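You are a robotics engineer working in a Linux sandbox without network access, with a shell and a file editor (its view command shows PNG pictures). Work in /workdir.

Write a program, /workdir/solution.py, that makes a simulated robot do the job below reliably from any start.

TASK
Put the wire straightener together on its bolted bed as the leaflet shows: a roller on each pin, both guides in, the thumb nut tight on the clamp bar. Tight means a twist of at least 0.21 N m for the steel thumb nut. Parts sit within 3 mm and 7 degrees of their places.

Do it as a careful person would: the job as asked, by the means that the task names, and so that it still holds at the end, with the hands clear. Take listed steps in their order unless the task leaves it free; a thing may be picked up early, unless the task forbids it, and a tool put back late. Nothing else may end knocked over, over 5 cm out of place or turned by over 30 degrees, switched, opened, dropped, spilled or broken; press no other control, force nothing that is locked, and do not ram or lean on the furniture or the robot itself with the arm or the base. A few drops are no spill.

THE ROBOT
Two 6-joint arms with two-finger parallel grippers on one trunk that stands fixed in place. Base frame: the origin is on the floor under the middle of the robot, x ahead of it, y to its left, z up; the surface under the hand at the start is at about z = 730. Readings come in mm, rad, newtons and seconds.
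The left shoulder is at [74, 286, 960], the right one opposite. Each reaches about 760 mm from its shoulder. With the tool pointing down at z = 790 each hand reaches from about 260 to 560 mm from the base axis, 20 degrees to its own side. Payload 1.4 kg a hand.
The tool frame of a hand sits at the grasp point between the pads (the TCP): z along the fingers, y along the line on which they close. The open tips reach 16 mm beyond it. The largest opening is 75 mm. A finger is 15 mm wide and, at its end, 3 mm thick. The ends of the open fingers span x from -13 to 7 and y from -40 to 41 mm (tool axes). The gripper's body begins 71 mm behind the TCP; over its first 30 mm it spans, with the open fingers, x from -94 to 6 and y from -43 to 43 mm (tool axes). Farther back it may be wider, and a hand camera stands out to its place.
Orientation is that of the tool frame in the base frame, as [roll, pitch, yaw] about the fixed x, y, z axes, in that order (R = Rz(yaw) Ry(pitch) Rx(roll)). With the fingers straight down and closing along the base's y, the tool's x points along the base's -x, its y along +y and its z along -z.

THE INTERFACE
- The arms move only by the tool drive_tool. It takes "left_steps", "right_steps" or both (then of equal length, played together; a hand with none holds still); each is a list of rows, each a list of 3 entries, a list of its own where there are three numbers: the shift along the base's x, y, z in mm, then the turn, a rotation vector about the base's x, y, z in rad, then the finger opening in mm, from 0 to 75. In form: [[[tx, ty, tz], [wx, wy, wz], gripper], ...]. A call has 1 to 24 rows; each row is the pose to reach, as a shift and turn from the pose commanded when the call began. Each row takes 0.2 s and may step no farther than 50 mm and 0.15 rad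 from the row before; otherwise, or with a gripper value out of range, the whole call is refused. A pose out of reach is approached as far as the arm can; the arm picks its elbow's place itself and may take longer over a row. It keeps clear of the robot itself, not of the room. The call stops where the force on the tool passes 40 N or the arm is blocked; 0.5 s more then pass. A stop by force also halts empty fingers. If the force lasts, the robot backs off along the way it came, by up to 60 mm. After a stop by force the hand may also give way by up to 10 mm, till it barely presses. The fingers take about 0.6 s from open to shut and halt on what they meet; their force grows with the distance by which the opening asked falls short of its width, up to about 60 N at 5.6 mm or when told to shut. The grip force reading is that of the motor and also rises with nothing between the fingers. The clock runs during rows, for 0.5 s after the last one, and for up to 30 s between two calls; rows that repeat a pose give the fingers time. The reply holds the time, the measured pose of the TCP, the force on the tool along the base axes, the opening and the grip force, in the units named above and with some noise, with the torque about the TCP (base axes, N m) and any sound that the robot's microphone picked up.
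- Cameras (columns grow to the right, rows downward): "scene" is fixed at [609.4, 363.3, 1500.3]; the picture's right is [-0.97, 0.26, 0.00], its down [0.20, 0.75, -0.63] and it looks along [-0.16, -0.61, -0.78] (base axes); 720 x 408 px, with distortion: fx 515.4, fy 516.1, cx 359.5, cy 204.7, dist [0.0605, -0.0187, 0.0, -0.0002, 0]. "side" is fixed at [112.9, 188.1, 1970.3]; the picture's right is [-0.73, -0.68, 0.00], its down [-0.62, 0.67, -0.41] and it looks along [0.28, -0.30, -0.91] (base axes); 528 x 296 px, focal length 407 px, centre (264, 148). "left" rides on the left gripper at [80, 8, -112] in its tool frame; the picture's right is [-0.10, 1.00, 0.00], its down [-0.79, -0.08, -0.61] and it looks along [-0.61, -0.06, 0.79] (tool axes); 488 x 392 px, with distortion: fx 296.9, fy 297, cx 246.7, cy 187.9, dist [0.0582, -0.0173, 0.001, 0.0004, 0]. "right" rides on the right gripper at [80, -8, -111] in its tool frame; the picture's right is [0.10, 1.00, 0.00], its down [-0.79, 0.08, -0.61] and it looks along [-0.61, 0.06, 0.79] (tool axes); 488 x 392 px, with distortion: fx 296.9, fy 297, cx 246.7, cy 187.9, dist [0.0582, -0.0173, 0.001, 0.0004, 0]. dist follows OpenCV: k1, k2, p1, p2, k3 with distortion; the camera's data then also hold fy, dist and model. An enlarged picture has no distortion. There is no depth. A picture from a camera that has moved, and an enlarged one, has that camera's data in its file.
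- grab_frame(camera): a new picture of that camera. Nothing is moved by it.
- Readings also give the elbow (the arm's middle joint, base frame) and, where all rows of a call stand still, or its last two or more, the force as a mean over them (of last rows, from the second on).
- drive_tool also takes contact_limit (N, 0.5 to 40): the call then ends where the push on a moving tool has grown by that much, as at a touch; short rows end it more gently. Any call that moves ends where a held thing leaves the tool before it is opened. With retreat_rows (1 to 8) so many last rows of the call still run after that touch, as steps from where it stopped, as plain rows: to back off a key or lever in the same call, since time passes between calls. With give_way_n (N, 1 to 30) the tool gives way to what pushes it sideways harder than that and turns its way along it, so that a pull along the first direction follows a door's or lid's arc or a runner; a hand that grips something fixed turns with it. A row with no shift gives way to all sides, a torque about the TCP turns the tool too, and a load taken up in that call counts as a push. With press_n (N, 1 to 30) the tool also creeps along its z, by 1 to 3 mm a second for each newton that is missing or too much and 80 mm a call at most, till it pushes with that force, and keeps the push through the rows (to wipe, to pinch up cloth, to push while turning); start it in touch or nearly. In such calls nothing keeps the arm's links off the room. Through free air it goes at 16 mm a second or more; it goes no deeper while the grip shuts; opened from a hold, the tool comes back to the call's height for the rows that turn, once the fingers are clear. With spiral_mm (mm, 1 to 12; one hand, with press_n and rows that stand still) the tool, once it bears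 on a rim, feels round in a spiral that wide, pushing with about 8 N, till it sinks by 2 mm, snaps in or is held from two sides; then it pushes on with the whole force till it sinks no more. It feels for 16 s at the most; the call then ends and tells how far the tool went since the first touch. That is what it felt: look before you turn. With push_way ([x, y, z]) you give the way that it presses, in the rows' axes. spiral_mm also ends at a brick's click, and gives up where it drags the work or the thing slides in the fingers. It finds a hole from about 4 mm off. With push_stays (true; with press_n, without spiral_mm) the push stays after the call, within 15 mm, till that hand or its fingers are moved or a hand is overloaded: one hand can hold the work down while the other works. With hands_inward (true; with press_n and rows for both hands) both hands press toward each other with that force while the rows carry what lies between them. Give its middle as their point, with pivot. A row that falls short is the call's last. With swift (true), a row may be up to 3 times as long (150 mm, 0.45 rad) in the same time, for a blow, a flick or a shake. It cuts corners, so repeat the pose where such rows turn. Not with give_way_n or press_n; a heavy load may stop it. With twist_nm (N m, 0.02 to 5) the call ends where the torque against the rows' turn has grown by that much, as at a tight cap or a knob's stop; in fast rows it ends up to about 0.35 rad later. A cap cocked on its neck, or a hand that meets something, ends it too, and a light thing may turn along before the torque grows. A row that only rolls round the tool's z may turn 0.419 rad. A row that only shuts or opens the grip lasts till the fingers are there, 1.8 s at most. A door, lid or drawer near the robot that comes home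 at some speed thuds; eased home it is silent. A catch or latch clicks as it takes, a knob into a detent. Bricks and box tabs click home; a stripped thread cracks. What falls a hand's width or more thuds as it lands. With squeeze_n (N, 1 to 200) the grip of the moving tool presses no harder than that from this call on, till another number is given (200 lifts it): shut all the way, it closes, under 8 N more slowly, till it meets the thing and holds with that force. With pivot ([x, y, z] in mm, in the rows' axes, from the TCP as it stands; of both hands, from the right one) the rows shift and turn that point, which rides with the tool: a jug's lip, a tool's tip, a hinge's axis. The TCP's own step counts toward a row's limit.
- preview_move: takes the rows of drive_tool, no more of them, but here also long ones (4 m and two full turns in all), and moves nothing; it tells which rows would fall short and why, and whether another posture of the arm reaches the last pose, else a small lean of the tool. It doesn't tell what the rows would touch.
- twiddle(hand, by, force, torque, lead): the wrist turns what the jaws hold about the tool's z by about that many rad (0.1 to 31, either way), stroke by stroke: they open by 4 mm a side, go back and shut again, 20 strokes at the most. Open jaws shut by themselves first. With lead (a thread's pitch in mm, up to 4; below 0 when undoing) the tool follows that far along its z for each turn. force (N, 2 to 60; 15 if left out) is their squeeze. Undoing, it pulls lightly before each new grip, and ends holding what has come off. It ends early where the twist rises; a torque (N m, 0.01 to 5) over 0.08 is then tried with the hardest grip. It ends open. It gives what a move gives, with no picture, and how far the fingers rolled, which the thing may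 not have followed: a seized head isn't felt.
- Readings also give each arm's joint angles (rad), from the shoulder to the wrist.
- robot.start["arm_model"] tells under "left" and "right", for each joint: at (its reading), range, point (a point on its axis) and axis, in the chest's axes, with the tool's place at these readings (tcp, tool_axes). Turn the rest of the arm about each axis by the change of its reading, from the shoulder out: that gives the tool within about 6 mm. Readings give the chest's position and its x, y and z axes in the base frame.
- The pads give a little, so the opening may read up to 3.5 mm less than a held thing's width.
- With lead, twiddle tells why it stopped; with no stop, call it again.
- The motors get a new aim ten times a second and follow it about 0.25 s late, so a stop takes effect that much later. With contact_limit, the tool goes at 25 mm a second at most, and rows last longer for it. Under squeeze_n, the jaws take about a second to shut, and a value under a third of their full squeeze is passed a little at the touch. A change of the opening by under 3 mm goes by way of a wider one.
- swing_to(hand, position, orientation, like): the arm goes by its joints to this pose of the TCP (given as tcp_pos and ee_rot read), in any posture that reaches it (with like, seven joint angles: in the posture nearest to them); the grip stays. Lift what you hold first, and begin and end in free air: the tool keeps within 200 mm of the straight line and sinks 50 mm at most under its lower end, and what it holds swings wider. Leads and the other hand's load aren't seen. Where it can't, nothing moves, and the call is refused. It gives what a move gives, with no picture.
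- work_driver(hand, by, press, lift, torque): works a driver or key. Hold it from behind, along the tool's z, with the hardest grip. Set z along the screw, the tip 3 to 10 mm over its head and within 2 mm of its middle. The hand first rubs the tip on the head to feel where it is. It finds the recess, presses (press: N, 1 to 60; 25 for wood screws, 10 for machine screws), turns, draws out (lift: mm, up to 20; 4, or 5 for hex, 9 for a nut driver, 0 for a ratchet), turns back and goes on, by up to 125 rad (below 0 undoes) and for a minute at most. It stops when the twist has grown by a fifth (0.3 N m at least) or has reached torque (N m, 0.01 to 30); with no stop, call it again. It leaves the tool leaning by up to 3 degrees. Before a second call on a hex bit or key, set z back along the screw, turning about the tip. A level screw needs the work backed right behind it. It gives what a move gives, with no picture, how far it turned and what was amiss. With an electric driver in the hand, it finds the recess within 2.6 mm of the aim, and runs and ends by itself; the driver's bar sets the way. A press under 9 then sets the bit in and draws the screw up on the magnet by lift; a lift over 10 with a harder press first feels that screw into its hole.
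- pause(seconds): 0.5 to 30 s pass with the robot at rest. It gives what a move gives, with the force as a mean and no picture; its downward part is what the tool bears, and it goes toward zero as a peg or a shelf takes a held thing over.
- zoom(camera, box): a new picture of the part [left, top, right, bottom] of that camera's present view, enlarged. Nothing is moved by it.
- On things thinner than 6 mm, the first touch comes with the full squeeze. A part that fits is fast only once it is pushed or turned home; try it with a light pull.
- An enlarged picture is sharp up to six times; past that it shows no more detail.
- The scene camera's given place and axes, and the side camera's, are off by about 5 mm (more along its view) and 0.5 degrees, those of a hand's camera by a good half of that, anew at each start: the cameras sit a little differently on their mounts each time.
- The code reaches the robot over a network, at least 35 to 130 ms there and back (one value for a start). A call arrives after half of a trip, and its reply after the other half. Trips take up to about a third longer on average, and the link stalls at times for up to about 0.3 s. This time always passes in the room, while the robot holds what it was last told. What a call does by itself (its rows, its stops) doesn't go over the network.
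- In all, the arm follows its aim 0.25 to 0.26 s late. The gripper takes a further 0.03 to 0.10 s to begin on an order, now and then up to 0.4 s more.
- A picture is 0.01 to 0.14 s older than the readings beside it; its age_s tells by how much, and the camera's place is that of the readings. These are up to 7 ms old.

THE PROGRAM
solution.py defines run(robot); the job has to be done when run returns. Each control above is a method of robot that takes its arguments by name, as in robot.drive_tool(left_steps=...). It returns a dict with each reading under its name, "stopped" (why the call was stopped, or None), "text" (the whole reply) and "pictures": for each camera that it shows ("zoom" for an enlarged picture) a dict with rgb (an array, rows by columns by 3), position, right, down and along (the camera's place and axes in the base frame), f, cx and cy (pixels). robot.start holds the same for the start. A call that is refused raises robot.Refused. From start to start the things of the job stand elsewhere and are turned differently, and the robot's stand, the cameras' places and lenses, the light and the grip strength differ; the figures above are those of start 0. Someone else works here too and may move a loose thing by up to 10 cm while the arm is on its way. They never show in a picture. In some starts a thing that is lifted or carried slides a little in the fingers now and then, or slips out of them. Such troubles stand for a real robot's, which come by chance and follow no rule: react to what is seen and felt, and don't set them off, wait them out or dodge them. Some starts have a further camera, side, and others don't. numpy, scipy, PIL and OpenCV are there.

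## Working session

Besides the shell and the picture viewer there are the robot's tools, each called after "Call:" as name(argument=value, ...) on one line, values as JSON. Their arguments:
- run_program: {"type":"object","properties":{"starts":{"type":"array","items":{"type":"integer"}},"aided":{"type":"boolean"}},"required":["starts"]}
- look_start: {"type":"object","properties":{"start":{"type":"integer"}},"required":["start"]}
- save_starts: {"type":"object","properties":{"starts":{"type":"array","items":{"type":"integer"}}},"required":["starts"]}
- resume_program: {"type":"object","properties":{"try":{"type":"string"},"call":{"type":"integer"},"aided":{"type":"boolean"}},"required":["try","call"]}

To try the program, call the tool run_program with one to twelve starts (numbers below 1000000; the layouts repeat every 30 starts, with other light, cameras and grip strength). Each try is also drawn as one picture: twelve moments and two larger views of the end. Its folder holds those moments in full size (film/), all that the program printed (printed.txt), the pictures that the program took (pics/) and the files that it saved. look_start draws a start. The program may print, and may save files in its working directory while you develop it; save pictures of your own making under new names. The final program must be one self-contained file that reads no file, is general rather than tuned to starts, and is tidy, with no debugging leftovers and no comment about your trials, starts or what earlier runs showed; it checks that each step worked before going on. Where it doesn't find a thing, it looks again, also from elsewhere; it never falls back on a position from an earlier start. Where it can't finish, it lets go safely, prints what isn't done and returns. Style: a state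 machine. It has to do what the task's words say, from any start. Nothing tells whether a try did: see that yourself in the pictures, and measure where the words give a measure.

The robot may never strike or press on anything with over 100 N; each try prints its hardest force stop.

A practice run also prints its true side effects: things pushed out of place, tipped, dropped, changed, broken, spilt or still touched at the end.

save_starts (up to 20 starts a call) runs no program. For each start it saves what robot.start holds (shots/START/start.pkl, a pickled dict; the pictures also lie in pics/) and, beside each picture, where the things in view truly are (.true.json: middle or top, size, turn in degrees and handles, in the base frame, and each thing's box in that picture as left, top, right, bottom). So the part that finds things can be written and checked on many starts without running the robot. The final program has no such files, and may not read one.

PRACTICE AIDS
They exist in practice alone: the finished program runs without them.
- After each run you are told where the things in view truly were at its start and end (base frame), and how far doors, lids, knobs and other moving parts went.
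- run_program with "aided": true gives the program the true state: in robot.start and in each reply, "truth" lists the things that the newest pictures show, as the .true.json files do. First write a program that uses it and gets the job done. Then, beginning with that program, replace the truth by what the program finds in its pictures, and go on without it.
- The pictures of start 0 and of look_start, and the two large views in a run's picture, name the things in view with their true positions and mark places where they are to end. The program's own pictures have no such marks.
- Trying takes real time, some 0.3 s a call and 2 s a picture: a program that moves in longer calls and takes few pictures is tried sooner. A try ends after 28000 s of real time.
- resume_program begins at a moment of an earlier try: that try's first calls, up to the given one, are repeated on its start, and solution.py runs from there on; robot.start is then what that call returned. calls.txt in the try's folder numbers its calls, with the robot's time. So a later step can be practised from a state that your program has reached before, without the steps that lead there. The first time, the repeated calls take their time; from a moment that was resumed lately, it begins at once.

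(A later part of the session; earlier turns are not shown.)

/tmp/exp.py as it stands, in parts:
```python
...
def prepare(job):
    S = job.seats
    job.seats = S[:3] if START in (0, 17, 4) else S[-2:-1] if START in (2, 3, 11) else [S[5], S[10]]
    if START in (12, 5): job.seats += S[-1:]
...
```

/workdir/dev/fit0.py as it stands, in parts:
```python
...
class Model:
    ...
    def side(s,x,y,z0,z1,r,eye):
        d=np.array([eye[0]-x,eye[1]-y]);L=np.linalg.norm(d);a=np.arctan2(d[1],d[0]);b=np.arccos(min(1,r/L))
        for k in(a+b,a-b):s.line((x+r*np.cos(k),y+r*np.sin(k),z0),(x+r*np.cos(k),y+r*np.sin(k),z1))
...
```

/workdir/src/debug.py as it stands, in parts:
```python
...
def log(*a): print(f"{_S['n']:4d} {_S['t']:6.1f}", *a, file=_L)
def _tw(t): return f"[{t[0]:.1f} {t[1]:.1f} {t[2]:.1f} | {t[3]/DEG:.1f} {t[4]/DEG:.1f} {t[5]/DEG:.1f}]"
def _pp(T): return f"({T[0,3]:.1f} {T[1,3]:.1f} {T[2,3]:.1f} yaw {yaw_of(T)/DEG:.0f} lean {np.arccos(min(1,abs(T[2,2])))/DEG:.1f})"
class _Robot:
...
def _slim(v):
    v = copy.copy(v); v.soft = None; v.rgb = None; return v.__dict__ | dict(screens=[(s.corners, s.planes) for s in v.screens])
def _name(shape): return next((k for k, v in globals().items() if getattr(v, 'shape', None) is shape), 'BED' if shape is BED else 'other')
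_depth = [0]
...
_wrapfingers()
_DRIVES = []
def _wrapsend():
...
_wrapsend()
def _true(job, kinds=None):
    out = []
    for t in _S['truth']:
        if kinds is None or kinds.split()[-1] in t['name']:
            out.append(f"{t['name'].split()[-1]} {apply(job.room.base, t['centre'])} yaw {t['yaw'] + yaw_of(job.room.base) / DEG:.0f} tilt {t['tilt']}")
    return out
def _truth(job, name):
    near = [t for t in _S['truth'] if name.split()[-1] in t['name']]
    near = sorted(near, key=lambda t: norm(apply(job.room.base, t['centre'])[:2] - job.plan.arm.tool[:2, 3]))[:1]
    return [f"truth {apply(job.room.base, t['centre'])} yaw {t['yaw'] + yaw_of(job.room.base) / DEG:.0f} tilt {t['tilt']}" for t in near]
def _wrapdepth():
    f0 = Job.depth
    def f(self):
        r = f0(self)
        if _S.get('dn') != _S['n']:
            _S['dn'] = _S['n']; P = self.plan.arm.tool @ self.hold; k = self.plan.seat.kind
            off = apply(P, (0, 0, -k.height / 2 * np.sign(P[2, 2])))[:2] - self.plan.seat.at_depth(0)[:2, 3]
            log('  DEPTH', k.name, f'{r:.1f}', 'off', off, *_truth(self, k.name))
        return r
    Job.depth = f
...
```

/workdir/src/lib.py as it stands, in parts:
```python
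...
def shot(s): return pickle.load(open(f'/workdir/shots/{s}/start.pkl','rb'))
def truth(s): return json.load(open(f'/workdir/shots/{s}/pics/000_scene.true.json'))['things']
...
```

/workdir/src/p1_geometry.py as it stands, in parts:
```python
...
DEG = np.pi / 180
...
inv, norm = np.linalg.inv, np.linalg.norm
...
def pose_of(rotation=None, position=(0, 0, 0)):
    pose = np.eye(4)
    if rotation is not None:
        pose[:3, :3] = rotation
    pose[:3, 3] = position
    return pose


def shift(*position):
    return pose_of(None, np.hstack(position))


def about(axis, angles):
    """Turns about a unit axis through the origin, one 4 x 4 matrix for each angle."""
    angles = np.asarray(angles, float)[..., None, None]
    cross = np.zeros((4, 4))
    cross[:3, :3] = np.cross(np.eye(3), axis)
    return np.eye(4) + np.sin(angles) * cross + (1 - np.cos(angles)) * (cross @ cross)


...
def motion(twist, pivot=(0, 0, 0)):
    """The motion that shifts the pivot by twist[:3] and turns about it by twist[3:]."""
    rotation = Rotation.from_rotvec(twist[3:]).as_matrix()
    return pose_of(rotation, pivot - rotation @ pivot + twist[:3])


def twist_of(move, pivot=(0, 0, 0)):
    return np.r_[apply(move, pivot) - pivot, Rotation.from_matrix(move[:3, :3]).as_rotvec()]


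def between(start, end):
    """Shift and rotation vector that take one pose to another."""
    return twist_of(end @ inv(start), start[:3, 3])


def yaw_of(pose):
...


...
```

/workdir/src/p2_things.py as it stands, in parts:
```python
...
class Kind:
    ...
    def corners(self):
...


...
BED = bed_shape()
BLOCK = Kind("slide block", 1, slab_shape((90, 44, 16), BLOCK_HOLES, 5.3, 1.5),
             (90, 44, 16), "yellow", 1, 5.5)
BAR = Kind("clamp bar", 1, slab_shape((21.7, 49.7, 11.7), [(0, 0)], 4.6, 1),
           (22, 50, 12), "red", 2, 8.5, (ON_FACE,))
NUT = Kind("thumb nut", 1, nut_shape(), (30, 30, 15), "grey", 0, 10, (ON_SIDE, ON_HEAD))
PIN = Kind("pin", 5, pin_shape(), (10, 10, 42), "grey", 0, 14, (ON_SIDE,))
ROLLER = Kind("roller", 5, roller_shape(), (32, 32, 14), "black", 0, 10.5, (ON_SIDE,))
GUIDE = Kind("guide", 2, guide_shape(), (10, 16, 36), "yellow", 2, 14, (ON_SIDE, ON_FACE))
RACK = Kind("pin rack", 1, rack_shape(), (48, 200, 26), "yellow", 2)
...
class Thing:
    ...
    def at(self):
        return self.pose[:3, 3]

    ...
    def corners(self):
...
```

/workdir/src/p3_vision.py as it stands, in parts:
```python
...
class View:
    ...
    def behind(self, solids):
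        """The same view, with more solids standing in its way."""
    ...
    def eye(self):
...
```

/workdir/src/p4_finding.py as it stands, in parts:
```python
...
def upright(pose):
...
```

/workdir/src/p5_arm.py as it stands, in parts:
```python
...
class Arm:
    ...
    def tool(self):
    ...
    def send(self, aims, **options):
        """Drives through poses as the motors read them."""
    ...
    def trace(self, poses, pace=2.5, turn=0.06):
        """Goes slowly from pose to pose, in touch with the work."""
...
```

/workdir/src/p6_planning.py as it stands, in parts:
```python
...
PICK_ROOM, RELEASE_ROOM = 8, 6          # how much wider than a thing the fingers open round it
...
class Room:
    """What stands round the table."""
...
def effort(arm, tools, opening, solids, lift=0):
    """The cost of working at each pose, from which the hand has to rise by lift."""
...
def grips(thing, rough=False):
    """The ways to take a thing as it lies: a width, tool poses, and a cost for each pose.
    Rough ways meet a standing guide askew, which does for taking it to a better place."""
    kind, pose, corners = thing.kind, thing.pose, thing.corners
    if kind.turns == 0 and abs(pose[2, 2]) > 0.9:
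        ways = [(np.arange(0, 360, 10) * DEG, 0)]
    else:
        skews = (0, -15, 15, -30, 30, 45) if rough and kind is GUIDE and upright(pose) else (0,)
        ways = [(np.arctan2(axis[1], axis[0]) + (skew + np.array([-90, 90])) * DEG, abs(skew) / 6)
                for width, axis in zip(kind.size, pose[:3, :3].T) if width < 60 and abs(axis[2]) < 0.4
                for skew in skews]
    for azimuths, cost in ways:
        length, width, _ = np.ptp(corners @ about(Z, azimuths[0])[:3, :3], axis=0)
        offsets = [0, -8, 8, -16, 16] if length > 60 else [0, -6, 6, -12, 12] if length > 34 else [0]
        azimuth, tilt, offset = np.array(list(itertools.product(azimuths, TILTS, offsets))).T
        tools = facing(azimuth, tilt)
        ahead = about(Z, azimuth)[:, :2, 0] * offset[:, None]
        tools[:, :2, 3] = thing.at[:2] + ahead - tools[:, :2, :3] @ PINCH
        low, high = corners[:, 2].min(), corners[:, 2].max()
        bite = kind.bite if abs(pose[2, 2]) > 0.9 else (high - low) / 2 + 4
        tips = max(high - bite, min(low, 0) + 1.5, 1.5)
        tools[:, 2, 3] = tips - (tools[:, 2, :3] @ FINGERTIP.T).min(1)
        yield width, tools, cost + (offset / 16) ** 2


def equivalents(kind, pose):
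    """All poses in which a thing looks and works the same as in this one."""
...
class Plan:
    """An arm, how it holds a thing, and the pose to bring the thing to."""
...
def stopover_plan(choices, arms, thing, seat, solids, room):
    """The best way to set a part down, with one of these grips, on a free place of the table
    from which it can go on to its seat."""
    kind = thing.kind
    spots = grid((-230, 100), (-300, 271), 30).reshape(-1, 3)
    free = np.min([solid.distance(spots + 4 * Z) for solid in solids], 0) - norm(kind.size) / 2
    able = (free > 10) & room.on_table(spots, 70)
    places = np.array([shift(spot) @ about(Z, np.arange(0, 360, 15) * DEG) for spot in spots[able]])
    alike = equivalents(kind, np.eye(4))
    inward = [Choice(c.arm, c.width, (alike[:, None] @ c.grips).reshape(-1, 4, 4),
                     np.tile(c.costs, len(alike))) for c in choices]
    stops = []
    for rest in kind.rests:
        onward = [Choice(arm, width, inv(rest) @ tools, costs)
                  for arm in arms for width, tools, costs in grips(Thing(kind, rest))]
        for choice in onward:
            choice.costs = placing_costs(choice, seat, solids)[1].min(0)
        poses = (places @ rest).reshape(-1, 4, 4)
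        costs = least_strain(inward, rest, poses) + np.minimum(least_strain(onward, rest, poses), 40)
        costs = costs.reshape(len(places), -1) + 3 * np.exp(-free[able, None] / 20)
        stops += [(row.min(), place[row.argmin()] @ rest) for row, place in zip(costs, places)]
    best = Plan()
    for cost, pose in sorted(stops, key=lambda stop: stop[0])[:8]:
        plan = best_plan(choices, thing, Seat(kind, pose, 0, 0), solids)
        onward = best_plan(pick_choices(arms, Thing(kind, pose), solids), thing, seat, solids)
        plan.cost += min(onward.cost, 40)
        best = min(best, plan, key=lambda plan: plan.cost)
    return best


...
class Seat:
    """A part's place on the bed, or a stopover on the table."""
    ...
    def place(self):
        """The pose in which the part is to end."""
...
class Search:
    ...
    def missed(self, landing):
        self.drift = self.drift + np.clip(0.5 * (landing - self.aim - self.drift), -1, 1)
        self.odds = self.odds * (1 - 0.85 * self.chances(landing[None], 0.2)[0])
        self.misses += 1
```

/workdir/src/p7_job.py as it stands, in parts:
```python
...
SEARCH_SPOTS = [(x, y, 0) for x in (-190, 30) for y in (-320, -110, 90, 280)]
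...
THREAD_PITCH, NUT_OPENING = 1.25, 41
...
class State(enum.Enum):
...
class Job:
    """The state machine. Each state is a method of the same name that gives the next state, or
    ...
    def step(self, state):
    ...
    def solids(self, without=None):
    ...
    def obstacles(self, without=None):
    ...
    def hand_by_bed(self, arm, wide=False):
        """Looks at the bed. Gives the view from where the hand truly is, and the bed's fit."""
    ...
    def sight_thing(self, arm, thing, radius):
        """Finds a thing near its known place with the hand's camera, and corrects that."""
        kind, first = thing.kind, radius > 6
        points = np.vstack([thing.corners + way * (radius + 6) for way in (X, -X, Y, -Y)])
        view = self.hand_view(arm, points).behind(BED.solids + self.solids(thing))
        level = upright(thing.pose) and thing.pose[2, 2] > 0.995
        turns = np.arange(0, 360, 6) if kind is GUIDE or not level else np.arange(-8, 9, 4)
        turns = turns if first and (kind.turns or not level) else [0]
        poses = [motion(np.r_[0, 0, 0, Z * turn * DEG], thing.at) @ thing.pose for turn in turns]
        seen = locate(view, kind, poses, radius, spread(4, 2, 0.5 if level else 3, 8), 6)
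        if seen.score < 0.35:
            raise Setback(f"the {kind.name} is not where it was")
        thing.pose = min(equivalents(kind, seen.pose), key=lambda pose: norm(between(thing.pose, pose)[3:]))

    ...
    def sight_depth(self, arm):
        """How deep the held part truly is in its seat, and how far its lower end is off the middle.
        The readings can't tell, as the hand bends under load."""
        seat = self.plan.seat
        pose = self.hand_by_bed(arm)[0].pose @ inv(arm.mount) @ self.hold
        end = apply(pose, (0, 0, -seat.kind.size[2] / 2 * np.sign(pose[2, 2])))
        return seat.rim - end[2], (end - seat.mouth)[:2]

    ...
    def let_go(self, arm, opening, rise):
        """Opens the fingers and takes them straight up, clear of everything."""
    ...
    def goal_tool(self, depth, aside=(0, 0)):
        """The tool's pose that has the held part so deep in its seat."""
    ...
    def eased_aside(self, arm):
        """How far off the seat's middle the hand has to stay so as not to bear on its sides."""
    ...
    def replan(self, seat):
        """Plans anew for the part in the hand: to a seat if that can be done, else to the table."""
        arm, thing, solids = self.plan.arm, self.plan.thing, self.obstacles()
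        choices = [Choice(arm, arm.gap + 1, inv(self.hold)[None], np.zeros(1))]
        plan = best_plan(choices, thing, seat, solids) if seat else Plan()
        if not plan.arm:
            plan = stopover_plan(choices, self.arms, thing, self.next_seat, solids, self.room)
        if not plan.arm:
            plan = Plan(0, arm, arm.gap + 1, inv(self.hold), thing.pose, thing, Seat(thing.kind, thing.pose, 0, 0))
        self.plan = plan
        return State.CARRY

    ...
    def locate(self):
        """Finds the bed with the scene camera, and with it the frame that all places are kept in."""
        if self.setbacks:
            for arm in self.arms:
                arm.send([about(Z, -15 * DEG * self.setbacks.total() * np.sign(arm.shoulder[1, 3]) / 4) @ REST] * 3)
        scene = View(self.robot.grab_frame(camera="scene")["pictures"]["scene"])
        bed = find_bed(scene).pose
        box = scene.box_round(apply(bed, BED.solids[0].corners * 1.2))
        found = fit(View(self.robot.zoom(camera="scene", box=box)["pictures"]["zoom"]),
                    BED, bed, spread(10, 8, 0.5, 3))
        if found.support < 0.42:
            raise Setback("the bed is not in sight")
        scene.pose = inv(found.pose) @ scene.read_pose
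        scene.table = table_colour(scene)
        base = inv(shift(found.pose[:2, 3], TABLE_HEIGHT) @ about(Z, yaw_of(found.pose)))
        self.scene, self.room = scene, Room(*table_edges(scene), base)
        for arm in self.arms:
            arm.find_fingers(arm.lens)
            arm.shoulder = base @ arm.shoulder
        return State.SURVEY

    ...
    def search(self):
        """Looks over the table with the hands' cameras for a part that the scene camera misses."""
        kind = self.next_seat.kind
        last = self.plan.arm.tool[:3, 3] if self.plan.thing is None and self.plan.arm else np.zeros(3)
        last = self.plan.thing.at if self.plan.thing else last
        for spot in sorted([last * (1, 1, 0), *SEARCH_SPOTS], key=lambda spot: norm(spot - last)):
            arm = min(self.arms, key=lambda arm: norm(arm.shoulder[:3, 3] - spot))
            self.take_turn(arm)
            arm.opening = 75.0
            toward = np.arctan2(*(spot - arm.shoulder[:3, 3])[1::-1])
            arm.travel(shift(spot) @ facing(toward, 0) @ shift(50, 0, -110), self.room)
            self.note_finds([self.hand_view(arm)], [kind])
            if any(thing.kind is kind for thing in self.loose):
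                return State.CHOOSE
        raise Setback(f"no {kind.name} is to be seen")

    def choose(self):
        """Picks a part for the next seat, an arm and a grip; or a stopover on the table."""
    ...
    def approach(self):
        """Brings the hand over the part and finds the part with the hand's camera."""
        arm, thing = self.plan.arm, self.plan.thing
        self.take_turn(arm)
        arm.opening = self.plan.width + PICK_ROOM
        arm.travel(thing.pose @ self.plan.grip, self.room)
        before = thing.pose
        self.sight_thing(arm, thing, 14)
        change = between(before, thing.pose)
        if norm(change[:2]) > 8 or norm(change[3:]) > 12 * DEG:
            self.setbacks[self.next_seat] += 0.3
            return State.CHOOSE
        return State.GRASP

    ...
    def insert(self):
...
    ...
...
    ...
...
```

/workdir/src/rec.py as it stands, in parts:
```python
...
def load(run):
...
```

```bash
        arm.settle(shift(0, 0, bite + 2) @ tool, apply(tool, PINCH), 1.8)
        arm.settle(tool, apply(tool, PINCH), 1.3, 8, 2)
        self.hold = inv(arm.tool) @ thing.pose
        self.hold = shift(0, -self.hold[1, 3], 0) @ self.hold
        arm.set_fingers(0, squeeze_n=60)
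        if not self.holding(arm):
            raise Setback(f"the fingers missed the {thing.kind.name}")
        self.loose.remove(thing)
        arm.load = apply(self.hold, thing.kind.corners)
        if thing.kind is PIN:
            arm.glide(shift(0, 0, 18) @ tool, 5, 0, False)
        arm.glide(arm.clear(tool, self.room), 20, 0)
        return State.CARRY

    def carry(self):
        """Takes the part over its seat or its stopover."""
        arm, seat = self.plan.arm, self.plan.seat
        if not self.holding(arm):
            raise Setback(f"the {seat.kind.name} slipped out")
        if seat.kind is NUT and seat in self.seats:
            self.plan.goal = self.plan.goal @ about(Z, self.sweep(arm, self.plan.goal, self.plan.grip)[1])
        arm.travel(self.goal_tool(0), self.room)
        if seat not in self.seats:
            return State.SET_DOWN
        self.sight_bed(arm)
        self.probe = Search((0.7, 6) if seat.kind is BLOCK else (1.2, 1.2))
        return State.INSERT

    def set_down(self):
        """Sets the part down on the table, to take it again with another grip."""
        arm, thing = self.plan.arm, self.plan.thing
        self.sight_hold(arm)
        if self.hold_changed():
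            return self.replan(self.next_seat)
        arm.glide(self.goal_tool(-8), 20)
        arm.trace([self.goal_tool(-8), self.goal_tool(3)])
        thing.pose = pose_of(self.plan.goal[:3, :3], self.plan.seat.pose[:3, 3])
        self.loose.append(thing)
        self.let_go(arm, self.plan.width + RELEASE_ROOM, thing.kind.bite + 6)
        return State.CHOOSE if self.setbacks[self.next_seat] <= MOST_SETBACKS else State.FINISH

    # ---- the states: fitting a part

    def insert(self):
        """Lines the part up above its seat and tries whether it goes in."""
        arm, seat = self.plan.arm, self.plan.seat
        self.sight_hold(arm)
        if self.hold_changed():
            arm.glide(arm.clear(arm.tool, self.room), 20)
            return self.replan(seat)
        arm.glide(self.goal_tool(-13), 12)
        view = self.sight_bed(arm)
        if seat.host:
            self.sight_host(view, seat)
        aim = self.probe.aim
        arm.glide(self.goal_tool(-8, aim), 4)
        arm.glide(self.goal_tool(-3, aim), 4)
        arm.trace([self.goal_tool(-3, aim), self.goal_tool(7.5, aim)])
        depth, landing = self.sight_depth(arm)
        if depth > 2.5:
            return {BLOCK: State.LOWER_BLOCK, BAR: State.LOWER_BAR, NUT: State.THREAD}.get(seat.kind, State.LOWER)
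        self.probe.missed(landing)
        arm.glide(self.goal_tool(-14, aim), 8)
        if self.probe.misses >= MOST_MISSES:
            raise Setback(f"the {seat.kind.name} does not go in")
        return State.INSERT

    def lower(self):
        """Takes a pin, a roller or a guide on down."""
        arm = self.plan.arm
        aside = self.eased_aside(arm)
        arm.trace([self.goal_tool(7, aside), self.goal_tool(self.plan.seat.depth + 2.5, aside)], 3)
        return State.RELEASE

    def lower_block(self):
        """Dips the block's near end between the end guides and draws it against one of them, so
        that the far end clears the other when the fingers open."""
        arm = self.plan.arm
        level = self.goal_tool(0, (self.eased_aside(arm)[0], 0))
        near = Y * np.sign(level[1, 0])
        end = self.plan.seat.mouth + near * BLOCK.size[0] / 2
        arm.trace([motion(np.r_[near * out - Z * depth, np.cross(Z, near) * dip * DEG], end) @ level
                   for out, depth, dip in ((0, 7, 0), (-3.5, 8, 3), (-3.5, 15, 7), (3.5, 15, 7))])
        return State.RELEASE

    def lower_bar(self):
        """Takes the bar down the stud, and turns it a little where it comes to rest on a lug."""
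        arm = self.plan.arm
        aside, stud = self.eased_aside(arm), self.plan.seat.mouth

        def turned(angle, depth):
            return motion(np.r_[0, 0, 0, Z * angle * DEG], stud) @ self.goal_tool(depth, aside)

        last = turned(0, 7)
        for angle in (0, 2.5, -2.5, 5, -5):
            arm.trace([last, turned(angle, 17), turned(angle, 26.5)], 3)
            last = turned(angle, 26.5)
            if self.sight_depth(arm)[0] > 21.3:
                arm.trace([last, turned(0, 27.5)])
                return State.RELEASE
        raise Setback("the clamp bar does not go between the lugs")

    def thread(self):
        """Starts the nut on the stud's thread."""
        arm = self.plan.arm
        grip = inv(self.hold)
        pose = self.goal_tool(8.5, self.eased_aside(arm)) @ self.hold
        arm.trace([arm.tool, pose @ grip])
        self.swing(arm, pose, grip, 0, self.sweep(arm, pose, grip)[0], shut=True)
        return State.RELEASE

    def release(self):
        """Lets go of the part in its seat and draws the hand back."""
        seat, thing = self.plan.seat, self.plan.thing
        if not self.holding(self.plan.arm):
            raise Setback(f"the {seat.kind.name} slipped out")
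        seat.thing, thing.pose = thing, seat.place
        self.let_go(self.plan.arm, self.plan.width + RELEASE_ROOM, seat.kind.bite + 4)
        return State.CHECK

    def check(self):
        """Looks whether the part sits in its place."""
        arm, seat, thing = self.plan.arm, self.plan.seat, self.plan.seat.thing
        self.sight_bed(arm)
        found = self.sight_seat(self.hand_view(arm, np.vstack([thing.corners, thing.corners + 20 * Z])), seat)
        off = between(seat.place, found.pose)
        if found.support > 0.4 and seated(seat, found.pose):
            if seat.kind is NUT:
                thing.pose = shift(STUD, found.pose[2, 3])
            return State.CHOOSE
        if found.support > 0.4 and seat.kind is BLOCK and abs(off[0]) < 1.5 and off[2] < 6 \
                and self.setbacks[seat] < MOST_SETBACKS:
            self.setbacks[seat] += 0.5
            thing.pose = found.pose
            return State.SHOVE
        seat.thing = None
        self.fallen.add(seat.kind)
        if found.support < 0.5:
            raise Setback(f"the {seat.kind.name} is not in its place")
        self.setbacks[seat] += 1
        thing.pose = found.pose
        self.loose.append(thing)
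        return State.CHOOSE

    def shove(self):
        """Slides the block off the end guide on which one of its ends has come to rest."""
        arm, seat, thing = self.plan.arm, self.plan.seat, self.plan.seat.thing
        downhill = Y * np.sign(thing.pose[1, 2])
        level = Thing(BLOCK, seat.at_depth(seat.depth))
        choices = pick_choices([arm], level, self.obstacles(thing))
        for choice in choices:
            choice.costs += (level.pose @ choice.grips)[:, :3, 3] @ downhill / 8
        plan = best_plan(choices, thing, seat, self.obstacles(thing))
        if not plan.arm:
            raise Setback("the slide block rests on an end guide")
        tool = shift(0, 0, -3) @ level.pose @ plan.grip
        arm.opening = plan.width + RELEASE_ROOM
        arm.travel(tool, self.room)
        arm.glide(shift(0, 0, 13) @ tool)
        self.sight_bed(arm)
        arm.glide(shift(0, 0, 7) @ tool, 4)
        arm.trace([shift(0, 0, 7) @ tool, tool])
        arm.set_fingers(0, squeeze_n=20)
        arm.trace([tool, shift(downhill * 7) @ tool])
        thing.pose = seat.place
        self.let_go(arm, plan.width + RELEASE_ROOM, 10)
        return State.CHECK

    # ---- the states: the thumb nut

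    def sweep(self, arm, pose, grip):
        """The least and the most that the nut can be turned from a pose with one grip on it."""
        turns = np.arange(-140, 141, 5) * DEG
        solids = self.obstacles(next(seat.thing for seat in self.seats if seat.kind is NUT))
        cost = effort(arm, pose @ about(Z, turns) @ grip, NUT_OPENING + 3, solids, 8)
        blocked, best = np.r_[-1, np.flatnonzero(cost > 7), len(turns)], cost.argmin()
        if cost[best] > 7:
            return 0.0, 0.0
        return turns[blocked[blocked < best].max() + 1], turns[blocked[blocked > best].min() - 1]

    def swing(self, arm, pose, grip, start, end, shut):
        """Takes the hand round the stud from one turn to another; if shut, down the thread too.
        Gives the twist with which the nut bears against that."""
        turns = start + (end - start) * eased(rows_needed(np.r_[0, 0, 0, 0, 0, end - start], 1, 0.14))
        arm.follow([shift(0, 0, shut * THREAD_PITCH * (turn - start) / (2 * np.pi))
                    @ pose @ about(Z, turn) @ grip for turn in turns], 2 if shut else 1, not shut)
        force = self.room.base[:3, :3] @ arm.reply[arm.side + "_wrist_force"]
        return arm.reply[arm.side + "_moment"][2] + np.cross(arm.tool[:3, 3] - pose[:3, 3], force)[2] / 1000

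    def widest_sweep(self, seat):
        """The arm and the grip that turn the nut the farthest in a stroke, and that stroke."""
        found = []
        tools = next(grips(Thing(NUT, seat.pose)))[1][:len(TILTS)]
        for arm, tool, tilt in ((arm, *pair) for arm in self.arms for pair in zip(tools, TILTS)):
            grip = about(Z, np.arctan2(*(seat.mouth - arm.shoulder[:3, 3])[1::-1])) @ inv(seat.pose) @ tool
            low, high = self.sweep(arm, seat.pose, grip)
            found.append((high - low - 2 * abs(tilt) + 30 * DEG * (arm is self.plan.arm), arm, grip, low, high))
        return max(found, key=lambda sweep: sweep[0] if sweep[4] > sweep[3] else -np.inf)[1:]

    def tighten(self):
        """Runs the nut down stroke by stroke, and at the end by short steps until it is tight."""
        seat = self.next_seat
        nut = seat.thing
        arm, grip, low, high = self.widest_sweep(seat)
        self.plan = Plan(0, arm, NUT.size[0], grip, seat.pose, nut, seat)
        self.take_turn(arm)
        arm.opening = NUT_OPENING
        arm.travel(nut.pose @ about(Z, high) @ grip, self.room)
        arm.glide(shift(0, 0, 16) @ nut.pose @ about(Z, high) @ grip)
        self.sight_bed(arm)
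        arm.glide(nut.pose @ about(Z, high) @ grip)
        drop, twists = THREAD_PITCH * (high - low) / (2 * np.pi), [0.08]
        for stroke in range(int(14 / max(drop, 0.1))):
            if stroke % 3 == 0 or nut.at[2] < seat.pose[2, 3] + 1.5:
                self.sight_nut(arm, nut)
            left = nut.at[2] - seat.pose[2, 3]
            arm.set_fingers(0, squeeze_n=50)
            if not self.holding(arm):
                raise Setback("the fingers missed the thumb nut")
            turns = np.linspace(high, low, 2 + int((high - low) / (28 * DEG)) * (left < drop + 0.7))
            for start, end in zip(turns, turns[1:]):
                twists.append(self.swing(arm, nut.pose, grip, start, end, shut=True))
                nut.pose = shift(0, 0, THREAD_PITCH * (end - start) / (2 * np.pi)) @ nut.pose
                if twists[-1] - np.median(twists) > NUT_TWIST and left < drop + 1:
                    self.tight = True
                    self.let_go(arm, NUT_OPENING, NUT.bite + 4)
                    return State.CHECK
            arm.set_fingers(NUT_OPENING)
            self.swing(arm, nut.pose, grip, low, high, shut=False)
        raise Setback("the thumb nut does not get tight")

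    def sight_nut(self, arm, nut):
        """Measures how far down the stud the nut is."""
        self.sight_bed(arm)
        view = self.hand_view(arm, nut.corners + 3 * Z).behind(self.solids(nut))
        found = fit(view, NUT.shape, nut.pose, spread(1.5, 2, 1, 1), (8, 5, 3, 2, 1.4, 1))
        if found.support > 0.5:
            nut.pose = shift(STUD, found.pose[2, 3])

    # ---- the states: ending

    def inspect(self):
        """Looks over the finished straightener with the hands clear of it."""
        return State.FINISH

    def recover(self):
        """Gets the hand clear after a setback: with its part to a stopover, or else empty."""
        arm, setbacks = self.plan.arm, self.setbacks[self.next_seat]
        if setbacks > MOST_SETBACKS + 4 or setbacks > MOST_SETBACKS and not (arm and len(arm.load)):
            return State.FINISH
        if self.room is None:
            return State.LOCATE
        if arm and len(arm.load) and self.holding(arm):
            arm.glide(arm.clear(arm.tool, self.room), 12)
            return self.replan(None)
        if arm and not arm.parked:
            if len(arm.load):
                self.fallen.add(self.plan.thing.kind)
                self.plan.thing.pose = arm.tool @ self.hold
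            self.let_go(arm, max(arm.opening, arm.gap + RELEASE_ROOM), 10)
        return State.SURVEY

    def finish(self):
        """Tells what is not done, and takes the hands clear."""
        for seat in self.seats:
            if not seat.thing:
                print(f"Not done: a {seat.kind.name} is not in its place.")
        if not self.tight:
            print("Not done: the thumb nut is not tight.")
        for arm in self.arms if self.room else ():
            if not arm.parked:
                self.let_go(arm, max(arm.opening, arm.gap + RELEASE_ROOM), 10)
                self.park(arm)
        return State.DONE


def seated(seat, pose):
    """Whether a part in this pose is in its seat. The nut may still be up on its thread."""
    off = between(seat.place, pose)
    height = 9.5 if seat.kind is NUT else 2.2
    return norm(off[:2]) < 2.6 and -2.5 < off[2] < height and norm(off[3:5]) < (2.5 if seat.kind is BLOCK else 6) * DEG


def run(robot):
    Job(robot).work()
E
sed -i 's/^import copy$/import collections\nimport copy/' src/p1_geometry.py
python3 - <<'E'
p='/workdir/src/p5_arm.py';s=open(p).read()
s=s.replace('''SHOULDERS = {''','''REST = shift(215, 0, 60) @ FLIP         # where a hand waits, seen from its shoulder
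SHOULDERS = {''');open(p,'w').write(s)
E
python3 --version; cat /tmp/t8.py >/dev/null; python3 -c "
import sys;sys.path.insert(0,'/workdir/src')
from lib import *
S=Search((1.2,1.2))
for i in range(12):
    a=S.aim;print(a,end=' ');S.missed(a)
print()
S=Search((.7,6))
for i in range(12):
    a=S.aim;print(a,end=' ');S.missed(a)
"
```

```text
Python 3.13.15
[0. 0.] [0. 0.] [0. 0.] [ 0.5  -0.75] [-0.75  1.  ] [1.25 1.  ] [-1.25 -1.  ] [ 1.25 -1.25] [-1.75  0.75] [0.25 2.  ] [-0.5 -2. ] [2.25 0.  ] 
[0. 0.] [-0.75  0.  ] [1. 0.] [-1.5  0. ] [0.5 0. ] [2. 0.] [-0.5  0. ] [-2.25  0.  ] [1.5 0. ] [2.75 0.  ] [0. 0.] [-2.75  0.  ] 
```

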